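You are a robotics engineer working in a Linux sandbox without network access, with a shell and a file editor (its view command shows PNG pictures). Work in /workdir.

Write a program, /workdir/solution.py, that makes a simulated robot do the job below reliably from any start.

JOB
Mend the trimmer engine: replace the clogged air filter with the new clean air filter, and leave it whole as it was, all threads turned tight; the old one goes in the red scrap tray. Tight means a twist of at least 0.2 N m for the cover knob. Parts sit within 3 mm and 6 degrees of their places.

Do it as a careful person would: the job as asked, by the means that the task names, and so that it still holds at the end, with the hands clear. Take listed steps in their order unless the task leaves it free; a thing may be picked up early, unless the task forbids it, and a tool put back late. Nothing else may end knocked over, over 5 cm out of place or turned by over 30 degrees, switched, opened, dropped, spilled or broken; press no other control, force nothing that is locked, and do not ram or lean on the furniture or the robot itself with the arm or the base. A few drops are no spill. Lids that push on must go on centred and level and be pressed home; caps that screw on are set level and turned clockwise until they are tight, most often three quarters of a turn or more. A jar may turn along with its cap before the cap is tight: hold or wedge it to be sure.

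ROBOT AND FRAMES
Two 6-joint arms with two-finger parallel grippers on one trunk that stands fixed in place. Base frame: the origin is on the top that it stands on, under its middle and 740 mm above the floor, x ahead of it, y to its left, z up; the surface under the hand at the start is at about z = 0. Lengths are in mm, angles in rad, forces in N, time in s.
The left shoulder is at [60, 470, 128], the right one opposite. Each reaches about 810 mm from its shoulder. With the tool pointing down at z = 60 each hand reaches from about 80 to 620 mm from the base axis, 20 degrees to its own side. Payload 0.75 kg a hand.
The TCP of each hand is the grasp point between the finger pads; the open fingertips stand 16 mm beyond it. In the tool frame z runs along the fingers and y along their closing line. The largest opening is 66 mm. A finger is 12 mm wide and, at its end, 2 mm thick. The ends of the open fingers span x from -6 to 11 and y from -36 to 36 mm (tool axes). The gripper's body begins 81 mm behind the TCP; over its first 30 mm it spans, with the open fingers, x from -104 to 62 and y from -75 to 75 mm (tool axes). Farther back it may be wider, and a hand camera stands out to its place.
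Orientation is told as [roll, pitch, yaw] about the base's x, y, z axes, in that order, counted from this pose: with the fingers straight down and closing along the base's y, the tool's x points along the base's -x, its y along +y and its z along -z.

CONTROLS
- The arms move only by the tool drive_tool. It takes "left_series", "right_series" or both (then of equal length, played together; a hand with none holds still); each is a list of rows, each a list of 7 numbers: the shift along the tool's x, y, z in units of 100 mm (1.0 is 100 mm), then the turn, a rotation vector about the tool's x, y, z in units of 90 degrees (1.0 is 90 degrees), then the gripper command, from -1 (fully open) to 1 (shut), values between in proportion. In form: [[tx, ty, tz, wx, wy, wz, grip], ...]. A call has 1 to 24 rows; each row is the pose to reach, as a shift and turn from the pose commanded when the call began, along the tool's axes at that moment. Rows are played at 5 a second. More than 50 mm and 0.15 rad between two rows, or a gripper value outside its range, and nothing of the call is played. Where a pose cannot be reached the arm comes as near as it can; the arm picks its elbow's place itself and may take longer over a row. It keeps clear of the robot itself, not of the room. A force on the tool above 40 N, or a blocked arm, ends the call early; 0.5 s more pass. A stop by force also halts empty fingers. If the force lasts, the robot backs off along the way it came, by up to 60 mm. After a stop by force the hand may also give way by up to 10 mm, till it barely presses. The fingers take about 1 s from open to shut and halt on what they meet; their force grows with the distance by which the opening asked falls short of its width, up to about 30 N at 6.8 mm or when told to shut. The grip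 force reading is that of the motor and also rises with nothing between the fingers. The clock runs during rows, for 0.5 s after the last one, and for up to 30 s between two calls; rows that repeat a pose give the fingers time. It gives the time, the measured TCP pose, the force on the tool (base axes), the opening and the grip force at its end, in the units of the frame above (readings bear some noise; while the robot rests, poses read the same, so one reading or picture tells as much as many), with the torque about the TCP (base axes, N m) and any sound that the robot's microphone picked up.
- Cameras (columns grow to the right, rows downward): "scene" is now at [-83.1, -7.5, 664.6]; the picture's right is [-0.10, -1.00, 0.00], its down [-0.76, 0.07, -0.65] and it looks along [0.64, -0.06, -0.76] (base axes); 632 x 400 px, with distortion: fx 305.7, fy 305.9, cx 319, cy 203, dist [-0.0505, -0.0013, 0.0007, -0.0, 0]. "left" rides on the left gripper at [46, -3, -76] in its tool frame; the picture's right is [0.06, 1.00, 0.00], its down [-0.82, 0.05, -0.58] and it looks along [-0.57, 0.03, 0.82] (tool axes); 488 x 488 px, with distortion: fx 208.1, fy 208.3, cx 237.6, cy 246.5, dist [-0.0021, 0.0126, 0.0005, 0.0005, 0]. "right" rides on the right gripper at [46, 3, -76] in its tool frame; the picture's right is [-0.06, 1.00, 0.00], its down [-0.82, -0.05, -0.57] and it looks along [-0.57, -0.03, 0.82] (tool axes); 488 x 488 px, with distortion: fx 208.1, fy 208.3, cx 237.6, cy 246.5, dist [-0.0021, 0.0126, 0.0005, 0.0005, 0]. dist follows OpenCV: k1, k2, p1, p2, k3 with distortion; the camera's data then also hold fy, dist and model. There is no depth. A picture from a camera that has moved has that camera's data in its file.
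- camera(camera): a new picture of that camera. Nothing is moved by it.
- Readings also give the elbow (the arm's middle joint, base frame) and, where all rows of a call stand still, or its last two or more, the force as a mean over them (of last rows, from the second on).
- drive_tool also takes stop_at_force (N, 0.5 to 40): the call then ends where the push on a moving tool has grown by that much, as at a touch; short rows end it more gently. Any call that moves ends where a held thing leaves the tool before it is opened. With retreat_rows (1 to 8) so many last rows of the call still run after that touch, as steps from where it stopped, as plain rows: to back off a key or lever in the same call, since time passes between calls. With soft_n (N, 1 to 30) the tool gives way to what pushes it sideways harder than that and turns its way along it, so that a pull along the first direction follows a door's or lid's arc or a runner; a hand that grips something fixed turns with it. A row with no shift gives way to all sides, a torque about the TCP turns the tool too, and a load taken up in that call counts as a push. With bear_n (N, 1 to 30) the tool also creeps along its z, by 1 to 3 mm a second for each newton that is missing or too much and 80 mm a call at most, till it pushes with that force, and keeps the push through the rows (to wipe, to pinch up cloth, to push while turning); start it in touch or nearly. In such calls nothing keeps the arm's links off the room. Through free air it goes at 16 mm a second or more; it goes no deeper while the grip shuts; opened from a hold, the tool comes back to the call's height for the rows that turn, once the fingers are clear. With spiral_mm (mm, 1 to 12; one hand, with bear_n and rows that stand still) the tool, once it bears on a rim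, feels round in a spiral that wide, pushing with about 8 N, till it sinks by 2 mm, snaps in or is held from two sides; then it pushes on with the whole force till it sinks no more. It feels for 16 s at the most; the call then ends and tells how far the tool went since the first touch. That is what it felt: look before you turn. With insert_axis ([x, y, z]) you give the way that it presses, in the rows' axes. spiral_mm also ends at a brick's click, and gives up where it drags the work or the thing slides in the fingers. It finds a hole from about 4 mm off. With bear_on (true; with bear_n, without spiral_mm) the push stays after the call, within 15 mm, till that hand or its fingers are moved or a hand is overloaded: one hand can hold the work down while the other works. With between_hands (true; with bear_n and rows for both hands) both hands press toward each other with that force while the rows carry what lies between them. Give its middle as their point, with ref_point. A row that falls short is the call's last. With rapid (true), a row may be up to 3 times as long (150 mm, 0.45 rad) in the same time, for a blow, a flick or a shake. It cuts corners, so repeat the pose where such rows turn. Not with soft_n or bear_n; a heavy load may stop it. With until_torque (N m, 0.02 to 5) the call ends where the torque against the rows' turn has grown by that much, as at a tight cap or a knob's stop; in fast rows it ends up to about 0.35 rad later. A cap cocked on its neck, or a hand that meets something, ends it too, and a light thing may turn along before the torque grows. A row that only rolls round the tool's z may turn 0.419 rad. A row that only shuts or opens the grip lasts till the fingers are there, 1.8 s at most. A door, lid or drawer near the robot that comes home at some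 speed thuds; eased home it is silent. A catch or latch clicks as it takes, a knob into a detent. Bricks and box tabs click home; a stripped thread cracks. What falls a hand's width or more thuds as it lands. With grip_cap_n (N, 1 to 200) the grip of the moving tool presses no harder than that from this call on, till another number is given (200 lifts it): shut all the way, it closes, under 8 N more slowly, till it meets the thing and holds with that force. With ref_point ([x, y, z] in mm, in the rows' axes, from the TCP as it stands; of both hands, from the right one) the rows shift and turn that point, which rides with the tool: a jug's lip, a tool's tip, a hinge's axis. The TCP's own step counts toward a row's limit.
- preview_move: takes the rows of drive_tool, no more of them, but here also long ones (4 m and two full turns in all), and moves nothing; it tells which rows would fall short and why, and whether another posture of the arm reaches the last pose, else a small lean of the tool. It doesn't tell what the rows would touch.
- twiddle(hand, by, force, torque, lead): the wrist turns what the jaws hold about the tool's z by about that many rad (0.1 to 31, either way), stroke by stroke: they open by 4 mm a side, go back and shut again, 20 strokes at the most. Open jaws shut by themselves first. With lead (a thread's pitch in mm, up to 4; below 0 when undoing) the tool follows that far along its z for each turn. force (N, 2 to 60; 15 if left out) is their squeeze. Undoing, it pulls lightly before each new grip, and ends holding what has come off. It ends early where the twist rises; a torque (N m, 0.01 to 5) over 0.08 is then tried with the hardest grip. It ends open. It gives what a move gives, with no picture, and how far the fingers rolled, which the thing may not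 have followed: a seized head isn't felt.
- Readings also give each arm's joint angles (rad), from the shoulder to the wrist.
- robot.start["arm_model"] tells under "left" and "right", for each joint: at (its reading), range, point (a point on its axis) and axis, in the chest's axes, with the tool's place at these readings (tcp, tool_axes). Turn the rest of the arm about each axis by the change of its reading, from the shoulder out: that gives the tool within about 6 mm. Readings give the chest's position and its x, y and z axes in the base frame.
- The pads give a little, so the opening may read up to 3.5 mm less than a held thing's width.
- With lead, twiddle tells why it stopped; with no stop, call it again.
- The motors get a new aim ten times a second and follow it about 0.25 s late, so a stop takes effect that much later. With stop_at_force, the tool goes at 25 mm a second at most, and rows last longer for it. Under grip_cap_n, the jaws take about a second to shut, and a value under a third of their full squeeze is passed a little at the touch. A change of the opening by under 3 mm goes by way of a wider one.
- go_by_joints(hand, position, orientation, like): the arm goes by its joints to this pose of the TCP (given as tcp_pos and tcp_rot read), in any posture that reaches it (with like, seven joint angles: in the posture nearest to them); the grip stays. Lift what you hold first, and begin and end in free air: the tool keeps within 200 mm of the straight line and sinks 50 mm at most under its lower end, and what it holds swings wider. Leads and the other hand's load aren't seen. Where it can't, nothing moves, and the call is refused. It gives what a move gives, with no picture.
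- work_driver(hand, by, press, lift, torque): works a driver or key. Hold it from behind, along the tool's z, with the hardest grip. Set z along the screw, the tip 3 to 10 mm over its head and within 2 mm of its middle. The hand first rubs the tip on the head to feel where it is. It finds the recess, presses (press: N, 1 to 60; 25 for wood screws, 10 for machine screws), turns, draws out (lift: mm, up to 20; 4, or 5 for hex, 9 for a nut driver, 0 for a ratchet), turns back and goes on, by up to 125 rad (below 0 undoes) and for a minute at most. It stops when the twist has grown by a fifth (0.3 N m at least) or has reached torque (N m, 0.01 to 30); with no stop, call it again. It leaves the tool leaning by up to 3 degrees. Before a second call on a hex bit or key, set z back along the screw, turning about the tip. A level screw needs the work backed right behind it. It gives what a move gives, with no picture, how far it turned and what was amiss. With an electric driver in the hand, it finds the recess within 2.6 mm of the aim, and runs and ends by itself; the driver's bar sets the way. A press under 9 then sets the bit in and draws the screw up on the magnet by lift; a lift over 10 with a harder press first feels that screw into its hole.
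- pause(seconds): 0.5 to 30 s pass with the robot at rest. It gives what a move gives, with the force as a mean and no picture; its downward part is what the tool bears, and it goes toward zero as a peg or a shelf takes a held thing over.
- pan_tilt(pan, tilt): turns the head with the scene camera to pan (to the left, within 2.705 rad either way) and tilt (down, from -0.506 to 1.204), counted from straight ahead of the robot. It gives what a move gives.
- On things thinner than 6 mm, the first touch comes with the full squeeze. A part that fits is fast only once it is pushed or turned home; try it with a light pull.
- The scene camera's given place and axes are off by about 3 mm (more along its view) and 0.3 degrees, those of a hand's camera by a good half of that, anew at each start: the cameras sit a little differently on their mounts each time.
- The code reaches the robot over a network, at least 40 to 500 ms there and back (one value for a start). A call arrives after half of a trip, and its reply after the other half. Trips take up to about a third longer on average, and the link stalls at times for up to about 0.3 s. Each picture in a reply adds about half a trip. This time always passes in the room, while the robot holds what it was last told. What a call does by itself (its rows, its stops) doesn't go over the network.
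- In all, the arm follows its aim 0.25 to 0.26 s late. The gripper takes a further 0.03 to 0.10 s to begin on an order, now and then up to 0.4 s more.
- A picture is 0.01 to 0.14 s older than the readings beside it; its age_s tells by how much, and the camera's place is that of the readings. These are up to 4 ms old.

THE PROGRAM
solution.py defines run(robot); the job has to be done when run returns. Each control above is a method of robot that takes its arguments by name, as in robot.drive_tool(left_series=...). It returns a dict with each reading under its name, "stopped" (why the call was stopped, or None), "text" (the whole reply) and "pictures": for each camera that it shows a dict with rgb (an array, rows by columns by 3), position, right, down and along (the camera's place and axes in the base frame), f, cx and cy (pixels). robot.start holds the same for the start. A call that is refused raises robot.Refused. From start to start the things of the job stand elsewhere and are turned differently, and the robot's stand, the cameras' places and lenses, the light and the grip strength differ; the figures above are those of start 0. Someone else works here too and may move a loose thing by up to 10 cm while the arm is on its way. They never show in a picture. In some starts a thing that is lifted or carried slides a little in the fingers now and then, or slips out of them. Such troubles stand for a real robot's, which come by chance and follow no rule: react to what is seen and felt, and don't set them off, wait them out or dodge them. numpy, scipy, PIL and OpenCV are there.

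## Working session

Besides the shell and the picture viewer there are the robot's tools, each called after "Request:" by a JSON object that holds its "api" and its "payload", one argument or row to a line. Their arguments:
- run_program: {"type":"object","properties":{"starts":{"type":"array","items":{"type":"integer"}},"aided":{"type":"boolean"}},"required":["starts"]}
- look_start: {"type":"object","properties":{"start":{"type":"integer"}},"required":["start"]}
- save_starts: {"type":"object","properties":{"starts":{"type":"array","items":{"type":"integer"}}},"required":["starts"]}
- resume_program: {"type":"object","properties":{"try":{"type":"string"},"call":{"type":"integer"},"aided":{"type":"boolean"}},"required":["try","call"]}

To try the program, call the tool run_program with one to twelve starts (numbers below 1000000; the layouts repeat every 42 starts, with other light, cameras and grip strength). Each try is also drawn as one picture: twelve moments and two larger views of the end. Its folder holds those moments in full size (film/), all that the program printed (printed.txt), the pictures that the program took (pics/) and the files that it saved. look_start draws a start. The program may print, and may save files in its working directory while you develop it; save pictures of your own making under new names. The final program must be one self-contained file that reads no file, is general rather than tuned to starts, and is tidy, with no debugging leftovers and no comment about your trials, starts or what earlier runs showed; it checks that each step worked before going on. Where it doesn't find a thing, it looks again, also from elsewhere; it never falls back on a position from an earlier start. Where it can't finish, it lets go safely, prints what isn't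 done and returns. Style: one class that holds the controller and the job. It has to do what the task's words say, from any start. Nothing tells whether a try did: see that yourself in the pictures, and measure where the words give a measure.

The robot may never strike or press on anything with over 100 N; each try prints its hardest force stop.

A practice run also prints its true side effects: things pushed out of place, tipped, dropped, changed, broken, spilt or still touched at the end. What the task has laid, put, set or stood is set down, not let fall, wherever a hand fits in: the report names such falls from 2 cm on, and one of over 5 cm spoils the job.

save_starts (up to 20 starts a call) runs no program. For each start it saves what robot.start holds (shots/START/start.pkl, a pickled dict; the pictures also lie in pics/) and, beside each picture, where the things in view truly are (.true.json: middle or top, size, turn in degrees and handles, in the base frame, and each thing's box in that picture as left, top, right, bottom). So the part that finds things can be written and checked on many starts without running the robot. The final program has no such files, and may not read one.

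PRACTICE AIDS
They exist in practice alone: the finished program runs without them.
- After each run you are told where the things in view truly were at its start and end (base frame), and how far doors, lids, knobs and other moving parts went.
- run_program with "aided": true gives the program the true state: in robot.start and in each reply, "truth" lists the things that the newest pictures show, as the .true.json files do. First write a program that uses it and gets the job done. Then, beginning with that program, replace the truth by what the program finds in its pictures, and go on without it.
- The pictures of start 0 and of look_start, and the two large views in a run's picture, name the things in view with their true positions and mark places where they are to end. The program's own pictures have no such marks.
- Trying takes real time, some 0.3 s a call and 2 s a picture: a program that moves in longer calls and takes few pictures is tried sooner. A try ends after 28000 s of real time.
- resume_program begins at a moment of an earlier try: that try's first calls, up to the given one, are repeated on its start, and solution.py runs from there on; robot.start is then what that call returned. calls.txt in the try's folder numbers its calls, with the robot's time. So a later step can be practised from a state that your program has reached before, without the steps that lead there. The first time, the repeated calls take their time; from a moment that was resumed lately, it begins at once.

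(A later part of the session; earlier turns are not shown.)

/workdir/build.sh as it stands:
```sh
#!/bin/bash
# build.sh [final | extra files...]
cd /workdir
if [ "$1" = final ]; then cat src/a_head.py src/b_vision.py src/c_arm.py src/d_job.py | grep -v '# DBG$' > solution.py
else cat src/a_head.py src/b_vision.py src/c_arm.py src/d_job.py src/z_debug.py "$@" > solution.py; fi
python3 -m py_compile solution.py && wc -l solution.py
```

```bash
cd /workdir && sed -n 421,1000p src/d_job.py
```

```text
                      for fit in self.stance_fits(name, 0, picture, camera, mask, centre, extent, 5)]
        if name == "new":
            places += filter_places(picture, camera, mask)[:1 if places else 2]
        places.sort(key=lambda place: -place[0])
        print("   places", [(round(float(score), 2), frame[:2, 3].round(), round(float(pitch_of(frame)), 1)) for score, frame in places[:5]])  # DBG
        frames = [frame for score, frame in places if score > 0.38]
        return frames[:1] + [frame for frame in frames if np.linalg.norm((frame - frames[0])[:2, 3]) > 50][:1]

    def search(self, name):
        """Looks for a part: where it was last, then all over the table from above and from each hand."""
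        last, table = self.frame(name), ((330, 0), (290, 440))
        views = [(lambda: (*self.overview(), 0), table)]
        views += [(lambda side=side, point=point: self.view(side, point, 260), table) for side, point in LOOKOUTS]
        if last[2, 3] > 0:
            views.insert(0, (lambda: self.view(self.nearest(last[:3, 3]), last[:2, 3], 200), (last[:2, 3], (130, 130))))
        try:
            if self.on_stud(last) and self.visit_stud(name, last):
                return
            for view, area in views:
                self.lose(name, last)
                if any(self.visit(name, frame, heading(last)) for frame in self.places(name, last, *view(), *area)):
                    return
            raise RuntimeError(f"the {PARTS[name].label} isn't to be seen")
        except RuntimeError:
            self.lose(name, last)
            raise

    # Planning

    def rooms(self, name, ways, frames):
        """For each way to hold a part and each pose of it, how well the hand fits there; below 0 it doesn't."""
        obstacles = [(frame, bulk) for frame, bulk in self.obstacles(name) if bulk is not TRAY_BULK]
        body, lift, heights = HAND, 40, (0, 60, 120, 170, 220)
        if self.on_stud(frames[0]):
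            body, lift, heights = PALM, STUD + PARTS[name].height - PARTS[name].seat + 8, (0, 60)
        scores = np.full((len(ways), len(frames)), -1.0)
        for row, (side, hold) in zip(scores, ways):
            tools, shoulder = frames @ hold, self.shoulder[side]
            index = np.flatnonzero(within_reach(tools, shoulder, lift))
            row[index] = 40
            for height in heights:
                if len(index):
                    near = [(frame, bulk) for frame, bulk in obstacles if height < 100 or bulk is not WALL_BULK]
                    room = clearance(raised(tools[index], height, shoulder), shoulder, near, body)
                    row[index] = np.minimum(row[index], room - 4)
                    index = index[row[index] > 0]
            row *= np.exp(-2 * np.hypot(tools[:, 2, 0], 3 * tools[:, 2, 1]) - 0.02 * swivel_of(tools, shoulder) ** 2)
        return scores

    def free_spots(self, name, shared):
        """Poses of a part on the bare table, and the merit of each for the room round it.

        They lie outside the strip that both arms reach where they can; with shared, that strip is added.
        """
        part, points = PARTS[name], lattice((70, -370, 5), (490, 290, 5), 20)
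        obstacles = self.obstacles(name)
        points = points[gaps(points[:, None], obstacles) > max(np.hypot(*part.half), 40) + 12]
        room = gaps(points[:, None], [(frame, bulk) for frame, bulk in obstacles if len(bulk) > 1])
        ranges = np.array([np.linalg.norm((points - self.shoulder[side])[:, :2], axis=1) for side in SIDES])
        merits = np.interp(room, (50, 170), (0.4, 1)) * np.interp(ranges.min(0), (180, 280, 420, 650), (0.2, 1, 1, 0.7))
        side = self.owner[name] if self.owner[name] in SIDES else self.nearest(self.frame(name)[:3, 3] + 60 * EY)
        rank = merits * np.where(ranges.max(0) > 730, 1, 0.3) * np.where(ranges[SIDES.index(side)] < 560, 1, 0.1)
        chosen = (rank >= np.sort(rank)[-25]) | (shared & (ranges.max(0) < 660))
        spots = [upright(x, y, part.height, yaw) for x, y, _ in points[chosen] for yaw in np.arange(16) * np.pi / 8]
        return np.array(spots), np.repeat((merits if shared else rank)[chosen], 16)

    def ways(self, name, frames, count):
        """The best ways for each hand to hold a part at one of these poses, and how well each fits.

        A way is the hand and the tool's pose in the part's frame. In a tight corner of the table
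        the hand may also roll, or grip the part near an end.
        """
        part, pitch = PARTS[name], pitch_of(frames[0])
        ends, wide = {part.half[1] - 17, 17 - part.half[1]}, (*LEANS, 0.65, -0.65, 0.8, -0.8)
        for leans, rolls, shifts in ((LEANS, [0], [0]), (wide, (0, 0.2, -0.2, 0.35, -0.35), {0, *ends})):
            holds = [upright(yaw=yaw) @ grasp(part, *style) for style in product(leans, rolls, shifts)
                     for yaw in np.arange(0, 6.28, min(part.period, np.pi))]
            if abs(pitch) > 0.6:
                holds = [grasp(part, *style, pitch) @ upright(yaw=yaw) for yaw in (0, np.pi)
                         for style in product((*wide, 1, -1), rolls, ends) if style[2] * np.sin(pitch) > -10]
            ways = [(side, hold) for hold in holds for side in SIDES]
            scores = self.rooms(name, ways, frames).max(1)
            if scores.max() > 2 or self.on_stud(frames[0]) or len(frames) > 1:
                break
        order = np.argsort(-scores)
        best = [i for hand in (0, 1) for i in order[order % 2 == hand][:count] if scores[i] > 0]
        return [ways[i] for i in best], scores[best, None]

    def plan(self, name, goals, merit, enough):
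        """How to take a part on toward one of the goals: the hand, its hold, where to, and whether that is a goal.

        Where no hand has enough room at both ends, the part goes by a stopover on the table.
        """
        if self.owner[name] in SIDES:
            ways, here = [(self.owner[name], inverse(self.within[name]))], np.array([[40.0]])
        else:
            ways, here = self.ways(name, self.frame(name)[None], 60 if len(goals) <= 16 or self.upset(name) else 4)
        if not ways:
            raise RuntimeError(f"no hand can get at the {PARTS[name].label}")
        targets, scores = goals, np.minimum(here, self.rooms(name, ways, goals)) * merit
        if scores.max() <= enough and not self.upset(name):
            best = np.argsort(-here[:, 0])[:6]
            firsts, (spots, merits) = [ways[i] for i in best], self.free_spots(name, True)
            first = np.minimum(here[best], self.rooms(name, firsts, spots))
            useful = first.max(0) > 0
            spots, merits, first = spots[useful], merits[useful], first[:, useful]
            onward, there = self.ways(name, goals, 5)
            if len(spots) and onward:
                both = np.minimum(first, np.minimum(there, self.rooms(name, onward, spots)).max(0)) + first / 1000
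                if both.max() > max(1.5 * scores.max(), 0.1):
                    ways, targets, scores = firsts, spots, both * merits ** 2
        if scores.max() <= 0:
            raise RuntimeError(f"there is no way to carry the {PARTS[name].label}")
        way, target = np.unravel_index(scores.argmax(), scores.shape)
        return *ways[way], targets[target], targets is goals

    # Handling

    def miss(self, side, goal, point=(0, 0, 12)):
        """How far a point of the tool is from where it would be at a goal: sideways, upward, and in turn."""
        tool = self.frame(side)
        error = carry(tool, point) - carry(goal, point)
        return np.hypot(*error[:2]), error[2], np.linalg.norm(twist_of(inverse(goal) @ tool)[3:])

    def home_in(self, side, name, hold, height, tolerance):
        """Brings the open hand to a height over its hold on a part, by sight."""
        guide = "engine" if self.owner[name] == "engine" else name
        for _ in range(6):
            self.move(side, raised(self.frame(name) @ hold, height, self.shoulder[side]))
            if guide not in self.look(side, guide):
                self.lost_sight(guide)
            level, up, angle = self.miss(side, raised(self.frame(name) @ hold, height, self.shoulder[side]))
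            if level < tolerance and abs(up) < 2 * tolerance and angle < 0.02 * tolerance:
                return
        if level > 2 * tolerance:
            raise RuntimeError(f"the hand doesn't come to rest over the {PARTS[name].label}")

    def lost_sight(self, name):
        if name in PARTS:
            self.lose(name, self.frame(name))
            raise RuntimeError(f"the {PARTS[name].label} isn't where it was")
        self.mapped = False
        raise RuntimeError(f"the {name} isn't where it was")

    def reach_for(self, side, name, hold):
        """Brings the open fingers round a part."""
        part, guide = PARTS[name], "engine" if self.owner[name] == "engine" else name
        self.opening[side] = OPEN
        self.travel(side, raised(self.frame(name) @ hold, 75, self.shoulder[side]))
        self.doubt(guide, 2, 0.02)
        if guide not in self.look(side, guide):
            self.lost_sight(guide)
        self.opening[side] = min(part.width + 18, OPEN)
        self.home_in(side, name, hold, 26, 1.8)
        self.move(side, self.frame(name) @ hold, 5, stop_at_force=20)
        level, up, _ = self.miss(side, self.frame(name) @ hold)
        if level > 1.5 or abs(up) > 1.5:
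            self.home_in(side, name, hold, 0, 1.2)

    def close_on(self, side, name):
        self.fingers(side, 0, PARTS[name].squeeze)
        if not self.grips(side, name):
            self.fingers(side, OPEN)
            self.rise(side, 40)
            self.doubt("engine" if self.owner[name] == "engine" else name, 8, 0.2)
            raise RuntimeError(f"the fingers didn't close on the {PARTS[name].label}")

    def lift_off(self, side, name):
        """Lifts a gripped part clear of the table or the stud."""
        part, height = PARTS[name], 35
        if self.owner[name] == "engine":
            height = SEAT + STUD + 7 + part.height - self.frame(name)[2, 3]
            self.doubt("engine", 0.5, 0.005)
        self.hand_over(name, side)
        self.rise(side, height, 5)
        if name not in self.look(side):
            raise RuntimeError(f"the {part.label} sits oddly in the fingers")

    def let_go(self, side, name, owner):
        """Opens the fingers on a part that is borne, and draws back from it."""
        if owner == "engine":
            self.hand_over(name, "engine")
        else:
            self.suppose(name, self.frame(name), 3, 3, 0.05)
        self.fingers(side, PARTS[name].width + 18)
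        self.rise(side, 32 - PARTS[name].hold)

    def set_down(self, name, spot):
        """Lowers the held part on to a spot till it is borne, lets go and sees that it stands there."""
        side = self.owner[name]
        self.travel(side, raised(spot @ inverse(self.within[name]), 35, self.shoulder[side]))
        self.look(side)
        goal = spot @ inverse(self.within[name])
        self.move(side, upright(z=14) @ goal, 6)
        for depth in (10, 16, 22):
            if self.move(side, upright(z=-depth) @ goal, 2, stop_at_force=7) and self.miss(side, goal)[1] < 9:
                break
        if self.miss(side, goal)[1] > 9:
            self.rise(side, 30)
            raise RuntimeError(f"something is in the way of the {PARTS[name].label}")
        self.let_go(side, name, "table")
        self.suppose(name, self.settled(name, self.frame(name)), 3, 2, 0.08)
        if name not in self.look(side, name):
            self.lost_sight(name)

    def fetch(self, name, goals, merit=1.0):
        """Gets a part into a hand that can take it to one of the goals, and gives that goal."""
        for enough in (6, 2, 0, 0, 0):
            side, hold, target, final = self.plan(name, goals, merit, enough)
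            if self.owner[name] != side:
                self.reach_for(side, name, hold)
                self.close_on(side, name)
                self.lift_off(side, name)
                if np.linalg.norm(twist_of(hold @ self.within[name])[3:]) > 0.15:
                    continue
            if final:
                return target
            self.set_down(name, target)
        raise RuntimeError(f"the {PARTS[name].label} doesn't get to a hand that can place it")

    def lay_aside(self, name):
        self.set_down(name, self.fetch(name, *self.free_spots(name, False)))

    def turn_over(self, name):
        """Sets a part that is upside down on end, and one that is on end upright; failing that, it gets more room."""
        part, (spots, merits) = PARTS[name], self.free_spots(name, False)
        pick = np.isin(np.arange(len(spots)) // 16, self.chance.permutation(len(spots) // 16)[:3])
        stances = {0: 1, 0.3: 0.3, 1.5: 1, 1.75: 0.3 * (name == "knob"), np.pi: 1}
        goals, gains = [], []
        for (pitch, gain), sign in product(stances.items(), (1, -1)):
            goals.append(spots[pick] @ upright(z=-part.height) @ stance_of(part, sign * pitch))
            idle = np.cos(pitch) < self.erectness(name) + 0.5
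            gains.append(gain * merits[pick] * (0.001 * self.chance.random(pick.sum()) if idle else 1))
        self.set_down(name, self.fetch(name, np.vstack(goals), np.hstack(gains)))

    def scrap(self):
        """Sets the clogged filter down in the red tray."""
        self.laid = False
        places = [upright(z=TRAY_FLOOR + PARTS["old"].height, yaw=step * np.pi / 4) for step in range(8)]
        place = inverse(self.frame("tray")) @ self.fetch("old", self.frame("tray") @ np.array(places))
        side, middle = self.owner["old"], self.frame("tray")[:3, 3]
        across = np.cross(EZ, middle - self.shoulder[side])
        across *= 125 * np.sign(across[0]) / np.linalg.norm(across)
        self.travel(side, self.lookout(side, middle + across, 170))
        self.doubt("tray", 3, 0.03)
        if "tray" not in self.look(side, "tray"):
            self.lost_sight("tray")
        self.set_down("old", self.frame("tray") @ place)
        self.laid = True
        if not self.scrapped():
            raise RuntimeError("the clogged filter isn't well inside the tray")

    def thread_on(self, name, yaw, rest):
        """Lowers the held part over the stud till it is borne, no more than rest over its seat."""
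        side, part = self.owner[name], PARTS[name]
        shoulder, seat = self.shoulder[side], upright(z=part.seat, yaw=yaw)
        clear = STUD + part.height - part.seat

        def goal(height, aside=(0, 0)):
            return self.frame("engine") @ upright(*aside, height) @ seat @ inverse(self.within[name])

        def state():
            seen = self.look(side)
            if "engine" not in seen and self.frame(name)[2, 3] - part.height > SEAT + STUD:
                self.lost_sight("engine")
            if name not in seen:
                raise RuntimeError(f"the {part.label} sits oddly in the fingers")
            mouth = carry(inverse(self.frame("engine")) @ self.frame(name), (0, 0, STUD - part.seat - part.entry))
            return mouth[:2], mouth[2] - STUD + part.entry

        self.travel(side, raised(goal(0), clear + 22, shoulder))
        self.doubt("engine", 1, 0.01)
        state()
        for aside in ((0, 0), (0, 0), (1.2, 0), (-1.2, 0), (0, 1.2), (0, -1.2)):
            if self.frame(name)[2, 3] - part.height > SEAT + STUD + 8:
                self.move(side, raised(goal(0), clear + 8, shoulder), 6)
                state()
            for height in (8, 5.5, 4, 3, 2.5):
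                self.move(side, goal(part.entry + height, aside), 4)
                offset, _ = state()
                if np.linalg.norm(offset - aside) < 0.8:
                    break
            if part.entry > rest + 10:
                for _ in range(2):
                    self.move(side, goal(part.entry - 8, aside), 1.5, stop_at_force=12)
                    depth = part.entry - state()[1]
                    if depth > -1.5:
                        break
                if depth < 3:
                    self.rise(side, 8)
                    continue
                aside = (0, 0)
            heights = [np.inf, np.inf]
            while len(heights) < 4 or heights[-1] < heights[-3] - 2:
                self.move(side, goal(-5 + (rest > 5) * 6, aside), 2.5, stop_at_force=12)
                self.doubt("engine", 0.3, 0.003)
                heights.append(state()[1])
                if heights[-1] < rest:
                    return
            self.move(side, goal(part.entry + 8), 5)
        raise RuntimeError(f"the {part.label} doesn't go on to the stud")

    def fit(self, name):
        """Puts the filter or the cover on the engine and sees that it is seated."""
        part = PARTS[name]
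        seats = np.array([upright(z=part.seat, yaw=yaw) for yaw in np.arange(0, 6.28, part.period)])
        seat = inverse(self.frame("engine")) @ self.fetch(name, self.frame("engine") @ seats)
        side = self.owner[name]
        self.thread_on(name, heading(seat), 2.0)
        self.let_go(side, name, "engine")
        if name not in self.look(side, name):
            self.lost_sight(name)
        if not self.seated(name):
            raise RuntimeError(f"the {part.label} isn't seated")

    # The knob

    def sweep(self, side, hold):
        """The longest stroke that a hand can make with this hold on the knob."""
        engine = self.frame("engine")
        bearing = np.arctan2(*(engine[:3, 3] - self.shoulder[side])[1::-1])
        yaws = bearing - heading(engine) - heading(hold @ DOWN) + np.linspace(-SWIVEL, SWIVEL, 55)
        frames = engine @ np.array([upright(z=PARTS["knob"].seat, yaw=yaw) for yaw in yaws])
        blocked = self.rooms("knob", [(side, hold)], frames)[0] <= 0
        run = max(np.split(np.arange(55), np.flatnonzero(blocked)), key=len)
        return Stroke(side, hold, yaws[run[min(1, len(run) - 1)]], yaws[run[-1]])

    def best_stroke(self):
        strokes = [self.sweep(side, grasp(PARTS["knob"], lean)) for lean, side in product(LEANS, SIDES)]
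        stroke = max(strokes, key=lambda stroke: (stroke.high - stroke.low) * np.exp(-3 * abs(stroke.hold[2, 0]))
                     + 0.2 * (stroke.side == "left"))
        if stroke.high - stroke.low < 0.8:
            raise RuntimeError("no hand can turn the knob")
        return stroke

    def knob_yaw(self, stroke):
        """Where in its stroke the hand is."""
        knob = inverse(self.frame("engine")) @ self.frame(stroke.side) @ inverse(stroke.hold)
        middle = (stroke.low + stroke.high) / 2
        return middle + wrapped(heading(knob) - middle)

    def spin(self, stroke, yaw, step=0.4, **options):
        """Turns the hand about the stud to a yaw of its stroke, and tells whether it was stopped."""
        side, angle = stroke.side, yaw - self.knob_yaw(stroke)
        if np.abs(stroke.hold[:2, 2:]).max() > 0.01:
            knob = self.frame("engine") @ upright(z=self.within["knob"][2, 3] + 8 * (self.opening[side] > 0))
            yaws = np.linspace(yaw - angle, yaw, int(abs(angle) / min(step, 0.12)) + 2)[1:]
            return self.drive(side, [knob @ upright(yaw=yaw) @ stroke.hold for yaw in yaws], **options)
        count = int(abs(angle) / step) + 1
        for rows in np.array_split(np.full(count, angle / count), count // 25 + 1):
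            self.slack[side][5] -= rows.sum() * np.sign(self.chain[side].axes[5] @ self.chain[side].tool[:3, 2])
            if self.play(side, [np.r_[np.zeros(5), -roll] for roll in np.cumsum(rows)], **options):
                return True
        return False

    def reach_for_knob(self, stroke, yaw):
        self.within["knob"] = upright(z=self.within["knob"][2, 3])
        self.reach_for(stroke.side, "knob", upright(yaw=yaw) @ stroke.hold)

    def grip_knob(self, stroke, yaw):
        """Grips the knob squarely at a yaw of the stroke, and gives its height over its seat."""
        side = stroke.side
        self.doubt("engine", 0.7, 0.007)
        if "engine" not in self.look(side, "knob"):
            self.lost_sight("engine")
        self.within["knob"] = upright(z=self.within["knob"][2, 3])
        goal = self.frame("knob") @ upright(yaw=yaw) @ stroke.hold
        for slack in (1.0, 2.0, 2.5, 2.5):
            level, up, angle = self.miss(side, goal)
            if max(level / 1.2, abs(up) / 1.5, angle / 0.04) > slack:
                self.move(side, goal, 5)
        self.close_on(side, "knob")
        return self.within["knob"][2, 3] - PARTS["knob"].seat

    def knob_is_loose(self, side):
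        """Pulls lightly on the gripped knob, and tells whether it follows."""
        start = self.frame(side)
        for height in (3.5, 7):
            self.move(side, upright(z=height) @ start, 2, loaded=True)
            if self.frame(side)[2, 3] - start[2, 3] < 0.45 * height:
                return False
        return True

    def undo_knob(self):
        stroke, self.tight = self.best_stroke(), False
        side, hold, low, high = stroke
        gain = (high - low) / (2 * np.pi)
        self.reach_for_knob(stroke, low)
        for _ in range(int(12 / gain)):
            height = self.grip_knob(stroke, low) + gain
            self.spin(stroke, high)
            self.within["knob"][2, 3] += gain
            if height > THREAD - 2 and self.knob_is_loose(side):
                self.within["knob"] = inverse(self.frame("engine")) @ self.frame(side) @ inverse(hold)
                return self.lift_off(side, "knob")
            self.fingers(side, PARTS["knob"].width + 18)
            self.spin(stroke, low)
        raise RuntimeError("the knob doesn't come off")

    def start_knob(self):
        """Sets the knob on the stud and gives it a first turn, pressing lightly so that the thread catches."""
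        part = PARTS["knob"]
        self.fetch("knob", self.frame("engine") @ np.array([upright(z=part.seat, yaw=k * np.pi / 8) for k in range(16)]))
        side = self.owner["knob"]
        stroke = self.sweep(side, inverse(self.within["knob"]))
        self.thread_on("knob", stroke.high, THREAD + 3)
        self.owner["knob"], self.within["knob"] = "engine", upright(z=part.seat + THREAD)
        self.spin(stroke, stroke.low, bear_n=3, until_torque=0.25)
        self.fingers(side, part.width + 18)
        self.rise(side, 30)

    def torque_up(self, stroke):
        """Turns the gripped knob on in small steps, and tells whether it has come to resist as a tight one does."""
        side, most = stroke.side, 0.0
        self.fingers(side, 0, 200)
        for _ in range(12):
            if most > TIGHT or self.knob_yaw(stroke) < stroke.low - 0.1:
                break
            self.play(side, [twist_of(inverse(stroke.hold) @ upright(yaw=-0.03) @ stroke.hold)], loaded=True)
            most = max(most, self.readings[side + "_moment"][2])
            print("    tq", self.readings[side + "_moment"], round(self.knob_yaw(stroke), 3))  # DBG
        return most > TIGHT - 0.03

    def tighten_knob(self):
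        """Runs the knob down till it is tight on the cover; where it doesn't get there, it comes off again."""
        stroke, part = self.best_stroke(), PARTS["knob"]
        side, _, low, high = stroke
        gain = (high - low) / (2 * np.pi)
        self.reach_for_knob(stroke, high)
        for count in range(int(14 / gain)):
            height = self.grip_knob(stroke, high)
            press = {"bear_n": 3} if height > THREAD - 1.5 else {}
            stopped = self.spin(stroke, low, 0.4 if height > gain + 0.7 else 0.15, until_torque=0.12, **press)
            tight = stopped and self.torque_up(stroke)
            self.fingers(side, part.width + 18)
            if tight or height > THREAD + 2 - 0.6 * gain * count > 2:
                break
            self.within["knob"][2, 3] -= gain * (not stopped)
            self.spin(stroke, high)
        self.rise(side, 30)
        self.look(side, "knob", "cover")
        self.tight = tight and self.within["knob"][2, 3] < part.seat + 1.5
        if not self.tight:
            self.undo_knob()
            raise RuntimeError("the knob doesn't run down its thread")

    # The whole job

    def check_scrap(self):
        last = self.frame("old")
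        self.checked = self.visit("old", last, 0)
        if not self.checked:
            self.lose("old", last)

    def steps(self):
        """What is still to be done, in order: a title, a method and its arguments."""
        owner = self.owner
        filter_due = not self.seated("new")
        cover_due = filter_due or not self.seated("cover")
        steps = [(not self.mapped, "find the engine and the trays", self.survey)]
        steps += [(owner[name] is None, f"find the {part.label}", self.search, name) for name, part in PARTS.items()]
        steps += [(self.upset(name), f"turn the {part.label} over", self.turn_over, name) for name, part in PARTS.items()]
        steps += [(cover_due and owner["knob"] == "engine", "undo the knob", self.undo_knob),
                  (cover_due and owner["knob"] != "table", "lay the knob aside", self.lay_aside, "knob"),
                  (filter_due and owner["cover"] != "table", "lay the cover aside", self.lay_aside, "cover"),
                  (not self.scrapped(), "put the clogged filter in the red tray", self.scrap),
                  (filter_due, "fit the clean filter", self.fit, "new"),
                  (cover_due, "fit the cover", self.fit, "cover"),
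                  (cover_due or owner["knob"] != "engine", "start the knob on its thread", self.start_knob),
                  (not self.tight, "tighten the knob", self.tighten_knob),
                  (not self.checked, "check the red tray", self.check_scrap)]
        return [step for due, *step in steps if due]

    def attempt(self, title, method, *arguments):
        """Runs a step, and tells whether it worked."""
        try:
            method(*arguments)
            return True
        except (RuntimeError, ValueError, self.robot.Refused) as trouble:
            print(f"Trouble when trying to {title}: {trouble}")
            return False

    def draw_back(self):
        """Gets the hands clear of the work."""
        for side in SIDES:
            if not self.resting[side]:
                if not self.held(side):
                    self.fingers(side, OPEN)
                self.rise(side, 60)

    def withdraw(self):
        """Sets down what the hands still hold, and brings the arms to rest."""
        for side in SIDES:
            if self.held(side):
                (self.turn_over if self.upset(self.held(side)) else self.lay_aside)(self.held(side))
        for side in SIDES:
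            self.rest(side)

    def mend(self):
        failures = Counter()
        for _ in range(50):
            steps = self.steps()
            if not steps or failures[steps[0][0]] == 5:
                break
            if not self.attempt(*steps[0]):
                failures[steps[0][0]] += 1
                self.attempt("draw the hands back", self.draw_back)
        undone = [title for title, *_ in self.steps()]
        for _ in range(3):
            if self.attempt("bring the arms to rest", self.withdraw):
                break
            self.attempt("draw the hands back", self.draw_back)
        print("Not done: " + "; ".join(undone) if undone else "Done: the clean filter is in and the knob is tight.")


def run(robot):
    Mechanic(robot).mend()
```

```bash
cd /workdir && cat src/z_debug.py && cat tr.py && cat res.py && ./build.sh && ls runs | tail -20
```

```text
import pickle, time, traceback
np.set_printoptions(precision=2, suppress=True, linewidth=200)


import builtins
_out = []


def print(*a):
    text = " ".join(map(str, a))
    _out.append(text)
    if text.startswith(("Trouble", "Done", "Not done", "END")):
        builtins.print(text)


class Debug(Mechanic):
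    VERBOSE = 1

    def __init__(self, robot):
        self.snaps = {}
        self.n, self.log, self.traces, self.truth, self.depth = 0, [], [], {}, 0
        super().__init__(robot)

    def call(self, control, **arguments):
        out = super().call(control, **arguments)
        self.n += 1
        self.log.append((self.n, control, arguments, {k: v for k, v in out.items() if k not in ("pictures", "arm_model")}))
        if control == "camera":
            self.truth = {t["name"]: t for t in out.get("truth", [])}
        extra = [l for l in out["text"].split("\n") if l.strip() and "stops so far" not in l.lower() and not l.startswith(("right", "chest", "head", "left", "time", "truth", "stops so far"))]
        if control != "camera" and (extra or out["stopped"]):
            print("    !", self.n, [e[:130] for e in extra] or out["stopped"][:130])
        return out

    def drive(self, side, tools, **options):
        stopped = super().drive(side, tools, **options)
        if self.VERBOSE:
            e = self.frame(side)[:3, 3] - tools[-1][:3, 3]
            a = np.degrees(twist_of(inverse(tools[-1]) @ self.frame(side))[3:])
            r = self.readings
            print(f"    d{self.n} t{r['time']:.0f} {side[0]} to", tools[-1][:3, 3].round(0), "err", e, a, "F", r[side + "_wrist_force"], "w", r[side + "_width"], "n", len(tools), "STOP" if stopped else "")
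        return stopped

    def spin(self, stroke, yaw, *a, **options):
        side, angle = stroke.side, yaw - self.knob_yaw(stroke)
        stopped = super().spin(stroke, yaw, *a, **options)
        r = self.readings
        print(f"    s{self.n} t{r['time']:.0f} spin {angle:.2f} F", r[side + "_wrist_force"], "M", r[side + "_moment"], "w", r[side + "_width"], "j6", r[side + "_joint angles"][6], "z %.1f" % self.frame(side)[2, 3], "STOP" if stopped else "")
        return stopped

    def trace(self, side, name, picture, mask, prior, spread, fit):
        model = self.engine_model() if name == "engine" else None
        self.traces.append(dict(n=self.n, side=side, name=name, mask=np.packbits(mask), prior=prior, spread=spread, fit=tuple(fit), model=model and tuple(model), owner=self.owner.get(name)))
        t = twist_of(inverse(prior) @ fit.frame)
        print(f"    p{self.n} {name}/{self.owner.get(name, '')} sup {fit.support:.2f} n {fit.count} strain {strain(prior, fit.frame, spread):.0f}", t[:3], np.degrees(t[3:]))

    def look(self, side, *names):
        seen = super().look(side, *names)
        out = []
        for name in seen:
            if name in PARTS and self.owner[name] != "table":
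                f = inverse(self.frame("engine")) @ self.frame(name)
                if np.hypot(*f[:2, 3]) < 15:
                    out += [name, f[:3, 3] - PARTS[name].seat * EZ, np.degrees(twist_of(upright(yaw=-heading(f)) @ f)[3:5]), "yaw %.1f" % np.degrees(heading(f))]
                if self.owner[name] in SIDES:
                    w = self.within[name]
                    out += ["inhand", w[:3, 3], np.degrees(w[:2, 2])]
        for key, t in self.truth.items():
            for name, tag in (("knob", "cover knob"), ("cover", "filter cover"), ("old", "clogged air filter"), ("new", "clean air filter")):
                if key == tag and name in seen:
                    out += ["T", name, t["centre"], t["yaw"], t.get("tilt"), "est", carry(self.frame(name), (0, 0, -PARTS[name].height / 2))]
            if key == "trimmer engine" and "engine" in seen:
                out += ["TE", t["centre"][:2], t["yaw"]]
        if out:
            print("      =", *out)
        return seen


def _announce(method):
    def wrapper(self, *a, **k):
        print(f"[{method.__name__} {' '.join(x for x in a if isinstance(x, str))}] n={self.n} t={self.readings['time']:.0f}")
        t0 = time.process_time()
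        out = method(self, *a, **k)
        if method.__name__ in ("plan", "best_stroke", "sweep_"):
            print("   ->", [(x if not isinstance(x, np.ndarray) else (x[:3, 3].round().tolist(), round(np.degrees(heading(x))), x[:2, 2].round(2).tolist())) for x in out], "%.1fs" % (time.process_time() - t0))
        return out
    return wrapper


for _name in "survey visit visit_stud plan best_stroke reach_for lift_off set_down thread_on search draw_back torque_up".split():
    setattr(Debug, _name, _announce(getattr(Mechanic, _name)))


RESUME = None


def _attempt(self, title, method, *arguments):
    self.snaps[self.n] = pickle.dumps({**{k: v for k, v in self.__dict__.items() if k not in ("robot", "log", "traces", "snaps", "readings")}, "chain": {k: tuple(v) for k, v in self.chain.items()}})
    print(f"STEP {title} at n={self.n} t={self.readings['time']:.0f} cpu={time.process_time():.0f} wall={time.time() - T0:.0f}")
    return Mechanic.attempt(self, title, method, *arguments)


Debug.attempt, T0 = _attempt, time.time()


def run(robot):
    if RESUME:
        import base64, zlib
        m = Debug.__new__(Debug)
        m.__dict__.update(pickle.loads(zlib.decompress(base64.b64decode(RESUME))), robot=robot, readings=robot.start, log=[], traces=[], snaps={})
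        m.__dict__.update({"mapped": True, "tight": False, "checked": False, **m.__dict__})
        m.chain = {k: Chain(*v) for k, v in m.chain.items()}
        m.scenery = [(f, {1: TRAY_BULK, 2: WALL_BULK}.get(len(b), LEAFLET_BULK)) for f, b in m.scenery]
        m.__dict__.setdefault("chance", np.random.default_rng(0))
        m.__dict__.setdefault("laid", m.owner["old"] == "table")
        if not any(b is WALL_BULK for f, b in m.scenery): m.scenery.append((upright(x=645), WALL_BULK))
    else:
        m = Debug(robot)
    try:
        m.mend()
    finally:
        print("END t", m.readings["time"], "calls", m.n, "cpu", round(time.process_time()))
        print("offsets", (1000 * m.state[:6]).round(), m.state[6:9], (1000 * m.state[9:15]).round(), m.state[15:18])
        open("debug.txt", "w").write("\n".join(_out))
        pickle.dump(dict(log=m.log, traces=m.traces, mount=m.mount, snaps=m.snaps), open("log.pkl", "wb"))
# tr.py RUN [k-th trouble] [lines before] [lines after]
import sys,glob
L=open(glob.glob(f'runs/{sys.argv[1]}/debug.txt')[0]).read().split('\n')
k,b,a=[int(x) for x in (sys.argv[2:]+['0','14','0'][len(sys.argv)-2:])]
i=[i for i,l in enumerate(L) if l.startswith('Trouble')][k]
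print('\n'.join(l[:190] for l in L[max(0,i-b):i+a+1]))
# res.py RUN n : writes src/r.py with that snapshot
import sys,pickle,glob,zlib,base64
L=pickle.load(open(glob.glob(f'/workdir/runs/{sys.argv[1]}*/log.pkl')[0],'rb'))
print(list(L['snaps']))
if len(sys.argv)>2: open('/workdir/src/r.py','w').write('\n\nRESUME = %r\n'%base64.b64encode(zlib.compress(L['snaps'][int(sys.argv[2])])))
1802 solution.py
014_start0
014_start6
015_start6
016_start6
017_start6
018_start0
018_start2
018_start35
019_start0
019_start14
019_start15
019_start2
019_start27
019_start28
019_start31
019_start35
019_start36
019_start40
019_start6
019_start9
```

Request:
{"api": "run_program", "payload": {
  "starts": [2,9,40,36,14,4,12,13,17,22,25,33],
  "aided": true
}}

```text
start 2: the program ran to its end; ended at 497 s after 294 calls; force stops 0; side effects: none; picture: runs/020_start2/film.png
truly, at the start (base frame, mm): trimmer engine middle [178.0, 41.0, 99.0], turned -74.0 degrees; clean air filter middle [407.0, 223.0, 11.0], turned 127.0 degrees; filter cover middle [165.0, 92.0, 157.0], turned -74.0 degrees; cover knob middle [165.0, 92.0, 186.0], turned -74.0 degrees; scrap tray top [251.0, -228.0, 4.0], turned -81.0 degrees; blue spares tray middle [278.0, 365.0, 6.0], turned -88.0 degrees; engine leaflet middle [510.0, -218.0, 133.0], turned -95.0 degrees; red scrap tray middle [251.0, -228.0, 6.0], turned -81.0 degrees
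truly, at the end (base frame, mm): trimmer engine middle [178.0, 42.0, 99.0], turned -74.0 degrees; filter cover middle [164.0, 93.0, 157.0], turned -74.0 degrees; cover knob middle [165.0, 93.0, 186.0], turned -101.0 degrees; clogged air filter middle [251.0, -225.0, 15.0], turned 9.0 degrees; scrap tray top [251.0, -228.0, 4.0], turned -81.0 degrees; blue spares tray middle [278.0, 365.0, 6.0], turned -88.0 degrees; red scrap tray middle [251.0, -228.0, 6.0], turned -81.0 degrees; engine leaflet middle [510.0, -218.0, 133.0], turned -95.0 degrees; blue t-shirt middle [346.0, 746.0, 2.0], its own corners (two of the hem, then the upper outer ends) [[179.0, 515.0, 2.0], [512.0, 515.0, 2.0], [598.0, 861.0, 3.0], [94.0, 861.0, 3.0]], the middle of its top edge [346.0, 949.0, 2.0], 100% lying open
Trouble when trying to fit the clean filter: the clean filter isn't where it was
Done: the clean filter is in and the knob is tight.
END t 496.9 calls 294 cpu 62

start 9: the program ran to its end; ended at 275 s after 161 calls; force stops 0; side effects: none; picture: runs/020_start9/film.png
truly, at the start (base frame, mm): trimmer engine middle [217.0, 38.0, 99.0], turned -64.0 degrees; clean air filter middle [324.0, 217.0, 11.0], turned 94.0 degrees; filter cover middle [195.0, 86.0, 157.0], turned -64.0 degrees; cover knob middle [195.0, 86.0, 186.0], turned -64.0 degrees; scrap tray top [200.0, -215.0, 4.0], turned -111.0 degrees; engine leaflet middle [494.0, -273.0, 133.0], turned -92.0 degrees; blue spares tray middle [259.0, 389.0, 6.0], turned -95.0 degrees; red scrap tray middle [200.0, -215.0, 6.0], turned -111.0 degrees
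truly, at the end (base frame, mm): trimmer engine middle [217.0, 38.0, 99.0], turned -64.0 degrees; clean air filter middle [324.0, 217.0, 11.0], turned 94.0 degrees; filter cover middle [451.0, 185.0, 19.0], turned 0.0 degrees; cover knob middle [433.0, 287.0, 10.0], turned 113.0 degrees; clogged air filter middle [195.0, 86.0, 149.0], turned -64.0 degrees; scrap tray top [200.0, -215.0, 4.0], turned -111.0 degrees; blue spares tray middle [259.0, 389.0, 6.0], turned -95.0 degrees; engine leaflet middle [494.0, -273.0, 133.0], turned -92.0 degrees; red scrap tray middle [200.0, -215.0, 6.0], turned -111.0 degrees
Trouble when trying to put the clogged filter in the red tray: the engine isn't where it was
Trouble when trying to put the clogged filter in the red tray: the engine isn't where it was
Trouble when trying to put the clogged filter in the red tray: the engine isn't where it was
Trouble when trying to put the clogged filter in the red tray: the engine isn't where it was
Trouble when trying to put the clogged filter in the red tray: the engine isn't where it was
Not done: put the clogged filter in the red tray; fit the clean filter; fit the cover; start the knob on its thread; tighten the knob; check the red tray
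END t 274.9 calls 161 cpu 34

start 40: the program ran to its end; ended at 438 s after 255 calls; force stops 0; side effects: none; picture: runs/020_start40/film.png
truly, at the start (base frame, mm): trimmer engine middle [318.0, 115.0, 99.0], turned -43.0 degrees; clean air filter middle [219.0, 389.0, 15.0], turned 14.0 degrees; filter cover middle [281.0, 153.0, 157.0], turned -43.0 degrees; cover knob middle [281.0, 153.0, 186.0], turned -43.0 degrees; scrap tray top [193.0, -149.0, 4.0], turned -89.0 degrees; engine leaflet middle [490.0, -278.0, 133.0], turned -90.0 degrees; blue spares tray middle [245.0, 368.0, 6.0], turned -111.0 degrees
truly, at the end (base frame, mm): trimmer engine middle [315.0, 116.0, 99.0], turned -44.0 degrees; filter cover middle [278.0, 154.0, 157.0], turned -44.0 degrees; cover knob middle [278.0, 154.0, 186.0], turned 136.0 degrees; clogged air filter middle [191.0, -146.0, 15.0], turned -179.0 degrees; scrap tray top [193.0, -149.0, 4.0], turned -89.0 degrees; blue spares tray middle [244.0, 368.0, 6.0], turned -111.0 degrees; engine leaflet middle [490.0, -278.0, 133.0], turned -90.0 degrees; red scrap tray middle [193.0, -149.0, 6.0], turned -89.0 degrees; blue t-shirt middle [346.0, 746.0, 2.0], its own corners (two of the hem, then the upper outer ends) [[179.0, 515.0, 2.0], [512.0, 515.0, 2.0], [598.0, 861.0, 3.0], [94.0, 861.0, 3.0]], the middle of its top edge [346.0, 949.0, 2.0], 100% lying open
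Done: the clean filter is in and the knob is tight.
END t 438.4 calls 255 cpu 57

start 36: the program ran to its end; ended at 558 s after 348 calls; force stops 0; side effects: none; picture: runs/020_start36/film.png
truly, at the start (base frame, mm): trimmer engine middle [328.0, 16.0, 99.0], turned -69.0 degrees; clean air filter middle [166.0, 42.0, 11.0], turned 176.0 degrees; filter cover middle [310.0, 67.0, 157.0], turned -69.0 degrees; cover knob middle [310.0, 67.0, 186.0], turned -69.0 degrees; scrap tray top [281.0, -298.0, 4.0], turned -82.0 degrees; red scrap tray middle [281.0, -298.0, 6.0], turned -82.0 degrees; blue spares tray middle [320.0, 278.0, 6.0], turned -63.0 degrees; engine leaflet middle [509.0, -379.0, 133.0], turned -89.0 degrees
truly, at the end (base frame, mm): trimmer engine middle [328.0, 17.0, 99.0], turned -69.0 degrees; filter cover middle [311.0, 67.0, 157.0], turned -69.0 degrees; cover knob middle [311.0, 67.0, 186.0], turned -18.0 degrees; clogged air filter middle [278.0, -300.0, 15.0], turned -127.0 degrees; scrap tray top [282.0, -298.0, 4.0], turned -82.0 degrees; red scrap tray middle [282.0, -298.0, 6.0], turned -82.0 degrees; engine leaflet middle [509.0, -379.0, 133.0], turned -89.0 degrees; blue spares tray middle [320.0, 278.0, 6.0], turned -63.0 degrees; blue t-shirt middle [346.0, 646.0, 2.0], its own corners (two of the hem, then the upper outer ends) [[179.0, 415.0, 2.0], [512.0, 415.0, 2.0], [598.0, 761.0, 3.0], [94.0, 761.0, 3.0]], the middle of its top edge [346.0, 849.0, 2.0], 100% lying open
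Trouble when trying to fit the clean filter: the clean filter has left the fingers
Done: the clean filter is in and the knob is tight.
END t 557.5 calls 348 cpu 80

start 14: the program ran to its end; ended at 507 s after 312 calls; force stops 0; side effects: none; picture: runs/020_start14/film.png
truly, at the start (base frame, mm): trimmer engine middle [157.0, 5.0, 99.0], turned -93.0 degrees; clean air filter middle [318.0, 88.0, 11.0], turned 52.0 degrees; filter cover middle [162.0, 57.0, 157.0], turned -93.0 degrees; cover knob middle [162.0, 57.0, 186.0], turned -93.0 degrees; scrap tray top [205.0, -291.0, 4.0], turned -72.0 degrees; blue spares tray middle [330.0, 244.0, 6.0], turned -79.0 degrees; red scrap tray middle [205.0, -291.0, 6.0], turned -72.0 degrees; engine leaflet middle [512.0, -353.0, 133.0], turned -96.0 degrees
truly, at the end (base frame, mm): trimmer engine middle [157.0, 5.0, 99.0], turned -93.0 degrees; filter cover middle [162.0, 58.0, 157.0], turned -94.0 degrees; cover knob middle [162.0, 58.0, 186.0], turned 147.0 degrees; clogged air filter middle [207.0, -291.0, 15.0], turned 111.0 degrees; scrap tray top [205.0, -291.0, 4.0], turned -72.0 degrees; red scrap tray middle [205.0, -291.0, 6.0], turned -72.0 degrees; engine leaflet middle [512.0, -353.0, 133.0], turned -96.0 degrees; blue spares tray middle [330.0, 244.0, 6.0], turned -79.0 degrees; blue t-shirt middle [346.0, 646.0, 2.0], its own corners (two of the hem, then the upper outer ends) [[179.0, 415.0, 2.0], [512.0, 415.0, 2.0], [598.0, 761.0, 3.0], [94.0, 761.0, 3.0]], the middle of its top edge [346.0, 849.0, 2.0], 100% lying open
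Trouble when trying to turn the clean filter over: the clean filter isn't where it was
Done: the clean filter is in and the knob is tight.
END t 506.7 calls 312 cpu 67

start 4: the program ran to its end; ended at 568 s after 294 calls; force stops 0; side effects: none; picture: runs/020_start4/film.png
truly, at the start (base frame, mm): trimmer engine middle [323.0, 33.0, 99.0], turned -116.0 degrees; clean air filter middle [354.0, 305.0, 15.0], turned -148.0 degrees; filter cover middle [348.0, 80.0, 157.0], turned -116.0 degrees; cover knob middle [348.0, 80.0, 186.0], turned -116.0 degrees; scrap tray top [340.0, -250.0, 4.0], turned -110.0 degrees; blue spares tray middle [354.0, 319.0, 6.0], turned -104.0 degrees; red scrap tray middle [340.0, -250.0, 6.0], turned -110.0 degrees; engine leaflet middle [563.0, -339.0, 133.0], turned -88.0 degrees
truly, at the end (base frame, mm): trimmer engine middle [323.0, 34.0, 99.0], turned -116.0 degrees; filter cover middle [347.0, 81.0, 157.0], turned -116.0 degrees; cover knob middle [347.0, 81.0, 186.0], turned 62.0 degrees; clogged air filter middle [338.0, -254.0, 15.0], turned 114.0 degrees; scrap tray top [340.0, -250.0, 4.0], turned -110.0 degrees; blue spares tray middle [354.0, 319.0, 6.0], turned -104.0 degrees; red scrap tray middle [340.0, -250.0, 6.0], turned -110.0 degrees; engine leaflet middle [563.0, -339.0, 133.0], turned -88.0 degrees; blue t-shirt middle [396.0, 696.0, 2.0], its own corners (two of the hem, then the upper outer ends) [[229.0, 465.0, 2.0], [562.0, 465.0, 2.0], [648.0, 811.0, 3.0], [143.0, 811.0, 3.0]], the middle of its top edge [396.0, 899.0, 2.0], 100% lying open
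Done: the clean filter is in and the knob is tight.
END t 568.2 calls 294 cpu 65

start 12: the program ran to its end; ended at 556 s after 274 calls; force stops 0; side effects: none; picture: runs/020_start12/film.png
truly, at the start (base frame, mm): trimmer engine middle [333.0, 101.0, 99.0], turned -38.0 degrees; clean air filter middle [306.0, 302.0, 15.0], turned -84.0 degrees; filter cover middle [292.0, 135.0, 157.0], turned -38.0 degrees; cover knob middle [292.0, 135.0, 186.0], turned -38.0 degrees; scrap tray top [213.0, -195.0, 4.0], turned -71.0 degrees; blue spares tray middle [333.0, 353.0, 6.0], turned -84.0 degrees; engine leaflet middle [502.0, -273.0, 133.0], turned -85.0 degrees; red scrap tray middle [213.0, -195.0, 6.0], turned -71.0 degrees
truly, at the end (base frame, mm): trimmer engine middle [332.0, 101.0, 99.0], turned -38.0 degrees; filter cover middle [292.0, 136.0, 157.0], turned -38.0 degrees; cover knob middle [292.0, 136.0, 186.0], turned 179.0 degrees; clogged air filter middle [212.0, -192.0, 15.0], turned -160.0 degrees; scrap tray top [213.0, -195.0, 4.0], turned -71.0 degrees; blue spares tray middle [333.0, 353.0, 6.0], turned -84.0 degrees; engine leaflet middle [502.0, -273.0, 133.0], turned -85.0 degrees; red scrap tray middle [213.0, -195.0, 6.0], turned -71.0 degrees
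Done: the clean filter is in and the knob is tight.
END t 556.3 calls 274 cpu 53

start 13: the program ran to its end; ended at 506 s after 321 calls; force stops 0; side effects: none; picture: runs/020_start13/film.png
truly, at the start (base frame, mm): trimmer engine middle [307.0, 38.0, 99.0], turned -157.0 degrees; clean air filter middle [319.0, 258.0, 15.0], turned 115.0 degrees; filter cover middle [356.0, 57.0, 157.0], turned -157.0 degrees; cover knob middle [356.0, 57.0, 186.0], turned -157.0 degrees; scrap tray top [287.0, -257.0, 4.0], turned -103.0 degrees; blue spares tray middle [297.0, 274.0, 6.0], turned -118.0 degrees; red scrap tray middle [287.0, -257.0, 6.0], turned -103.0 degrees; engine leaflet middle [540.0, -335.0, 133.0], turned -85.0 degrees
truly, at the end (base frame, mm): trimmer engine middle [307.0, 42.0, 99.0], turned -155.0 degrees; filter cover middle [356.0, 63.0, 157.0], turned -155.0 degrees; cover knob middle [356.0, 63.0, 186.0], turned 73.0 degrees; clogged air filter middle [286.0, -258.0, 15.0], turned 77.0 degrees; scrap tray top [288.0, -257.0, 4.0], turned -103.0 degrees; blue spares tray middle [297.0, 274.0, 6.0], turned -118.0 degrees; red scrap tray middle [288.0, -257.0, 6.0], turned -103.0 degrees; engine leaflet middle [540.0, -335.0, 133.0], turned -85.0 degrees; blue t-shirt middle [396.0, 696.0, 2.0], its own corners (two of the hem, then the upper outer ends) [[229.0, 465.0, 2.0], [562.0, 465.0, 2.0], [648.0, 811.0, 3.0], [143.0, 811.0, 3.0]], the middle of its top edge [396.0, 899.0, 2.0], 100% lying open
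Done: the clean filter is in and the knob is tight.
END t 506.2 calls 321 cpu 66

start 17: the program ran to its end; ended at 622 s after 384 calls; force stops 0; side effects: none; picture: runs/020_start17/film.png
truly, at the start (base frame, mm): trimmer engine middle [198.0, 32.0, 99.0], turned -104.0 degrees; clean air filter middle [377.0, 159.0, 11.0], turned 56.0 degrees; filter cover middle [213.0, 83.0, 157.0], turned -104.0 degrees; cover knob middle [213.0, 83.0, 186.0], turned -104.0 degrees; scrap tray top [332.0, -211.0, 4.0], turned -82.0 degrees; red scrap tray middle [332.0, -211.0, 6.0], turned -82.0 degrees; blue spares tray middle [352.0, 335.0, 6.0], turned -96.0 degrees; engine leaflet middle [607.0, -271.0, 133.0], turned -86.0 degrees
truly, at the end (base frame, mm): trimmer engine middle [203.0, 35.0, 99.0], turned -101.0 degrees; filter cover middle [215.0, 87.0, 157.0], turned -101.0 degrees; cover knob middle [215.0, 86.0, 186.0], turned 139.0 degrees; clogged air filter middle [332.0, -214.0, 15.0], turned 8.0 degrees; scrap tray top [332.0, -211.0, 4.0], turned -82.0 degrees; blue spares tray middle [352.0, 335.0, 6.0], turned -96.0 degrees; red scrap tray middle [332.0, -211.0, 6.0], turned -82.0 degrees; engine leaflet middle [607.0, -271.0, 133.0], turned -86.0 degrees
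Trouble when trying to turn the clean filter over: the clean filter isn't where it was
Trouble when trying to turn the clean filter over: the clean filter isn't where it was
Trouble when trying to turn the clean filter over: the clean filter isn't where it was
Trouble when trying to fit the clean filter: the clean filter isn't seated
Done: the clean filter is in and the knob is tight.
END t 622.4 calls 384 cpu 96

start 22: the program ran to its end; ended at 506 s after 309 calls; force stops 0; side effects: none; picture: runs/020_start22/film.png
truly, at the start (base frame, mm): trimmer engine middle [258.0, 32.0, 99.0], turned -82.0 degrees; clean air filter middle [247.0, 302.0, 15.0], turned -90.0 degrees; filter cover middle [253.0, 85.0, 157.0], turned -82.0 degrees; cover knob middle [253.0, 85.0, 186.0], turned -82.0 degrees; scrap tray top [221.0, -227.0, 4.0], turned -101.0 degrees; blue spares tray middle [287.0, 292.0, 6.0], turned -56.0 degrees; engine leaflet middle [506.0, -288.0, 133.0], turned -93.0 degrees; red scrap tray middle [221.0, -227.0, 6.0], turned -101.0 degrees
truly, at the end (base frame, mm): trimmer engine middle [258.0, 34.0, 99.0], turned -81.0 degrees; filter cover middle [252.0, 87.0, 157.0], turned -81.0 degrees; cover knob middle [252.0, 86.0, 186.0], turned 144.0 degrees; clogged air filter middle [222.0, -231.0, 15.0], turned 76.0 degrees; scrap tray top [221.0, -227.0, 4.0], turned -101.0 degrees; blue spares tray middle [286.0, 292.0, 6.0], turned -56.0 degrees; engine leaflet middle [506.0, -288.0, 133.0], turned -93.0 degrees; red scrap tray middle [221.0, -227.0, 6.0], turned -101.0 degrees; blue t-shirt middle [346.0, 746.0, 2.0], its own corners (two of the hem, then the upper outer ends) [[179.0, 515.0, 2.0], [512.0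, 515.0, 2.0], [598.0, 861.0, 3.0], [94.0, 861.0, 3.0]], the middle of its top edge [346.0, 949.0, 2.0], 100% lying open
Done: the clean filter is in and the knob is tight.
END t 506.4 calls 309 cpu 61

start 25: the program ran to its end; ended at 491 s after 255 calls; force stops 0; side effects: none; picture: runs/020_start25/film.png
truly, at the start (base frame, mm): trimmer engine middle [158.0, -6.0, 99.0], turned -90.0 degrees; clean air filter middle [302.0, 153.0, 11.0], turned -111.0 degrees; filter cover middle [159.0, 47.0, 157.0], turned -90.0 degrees; cover knob middle [159.0, 47.0, 186.0], turned -90.0 degrees; scrap tray top [215.0, -233.0, 4.0], turned -98.0 degrees; red scrap tray middle [215.0, -233.0, 6.0], turned -98.0 degrees; engine leaflet middle [491.0, -242.0, 133.0], turned -83.0 degrees; blue spares tray middle [280.0, 319.0, 6.0], turned -73.0 degrees
truly, at the end (base frame, mm): trimmer engine middle [158.0, -5.0, 99.0], turned -89.0 degrees; filter cover middle [159.0, 48.0, 157.0], turned -89.0 degrees; cover knob middle [159.0, 48.0, 186.0], turned 127.0 degrees; clogged air filter middle [210.0, -234.0, 15.0], turned 38.0 degrees; scrap tray top [215.0, -233.0, 4.0], turned -98.0 degrees; blue spares tray middle [280.0, 319.0, 6.0], turned -73.0 degrees; red scrap tray middle [215.0, -233.0, 6.0], turned -98.0 degrees; engine leaflet middle [491.0, -242.0, 133.0], turned -83.0 degrees; blue t-shirt middle [346.0, 696.0, 2.0], its own corners (two of the hem, then the upper outer ends) [[179.0, 465.0, 2.0], [512.0, 465.0, 2.0], [598.0, 811.0, 3.0], [93.0, 811.0, 3.0]], the middle of its top edge [346.0, 899.0, 2.0], 100% lying open
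Done: the clean filter is in and the knob is tight.
END t 490.5 calls 255 cpu 50

start 33: the program ran to its end; ended at 535 s after 291 calls; force stops 0; side effects: none; picture: runs/020_start33/film.png
truly, at the start (base frame, mm): trimmer engine middle [270.0, -7.0, 99.0], turned -63.0 degrees; clean air filter middle [250.0, 271.0, 15.0], turned 128.0 degrees; filter cover middle [248.0, 41.0, 157.0], turned -63.0 degrees; cover knob middle [248.0, 41.0, 186.0], turned -63.0 degrees; scrap tray top [260.0, -269.0, 4.0], turned -100.0 degrees; blue spares tray middle [245.0, 300.0, 6.0], turned -106.0 degrees; red scrap tray middle [260.0, -269.0, 6.0], turned -100.0 degrees; engine leaflet middle [477.0, -390.0, 133.0], turned -89.0 degrees
truly, at the end (base frame, mm): trimmer engine middle [270.0, -6.0, 99.0], turned -63.0 degrees; filter cover middle [248.0, 42.0, 157.0], turned -63.0 degrees; cover knob middle [248.0, 42.0, 186.0], turned 112.0 degrees; clogged air filter middle [258.0, -271.0, 15.0], turned -8.0 degrees; scrap tray top [260.0, -269.0, 4.0], turned -100.0 degrees; engine leaflet middle [477.0, -390.0, 133.0], turned -89.0 degrees; blue spares tray middle [245.0, 300.0, 6.0], turned -106.0 degrees; red scrap tray middle [260.0, -269.0, 6.0], turned -100.0 degrees; blue t-shirt middle [346.0, 646.0, 2.0], its own corners (two of the hem, then the upper outer ends) [[179.0, 415.0, 2.0], [512.0, 415.0, 2.0], [598.0, 761.0, 3.0], [94.0, 761.0, 3.0]], the middle of its top edge [346.0, 849.0, 2.0], 100% lying open
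Done: the clean filter is in and the knob is tight.
END t 534.6 calls 291 cpu 55
```

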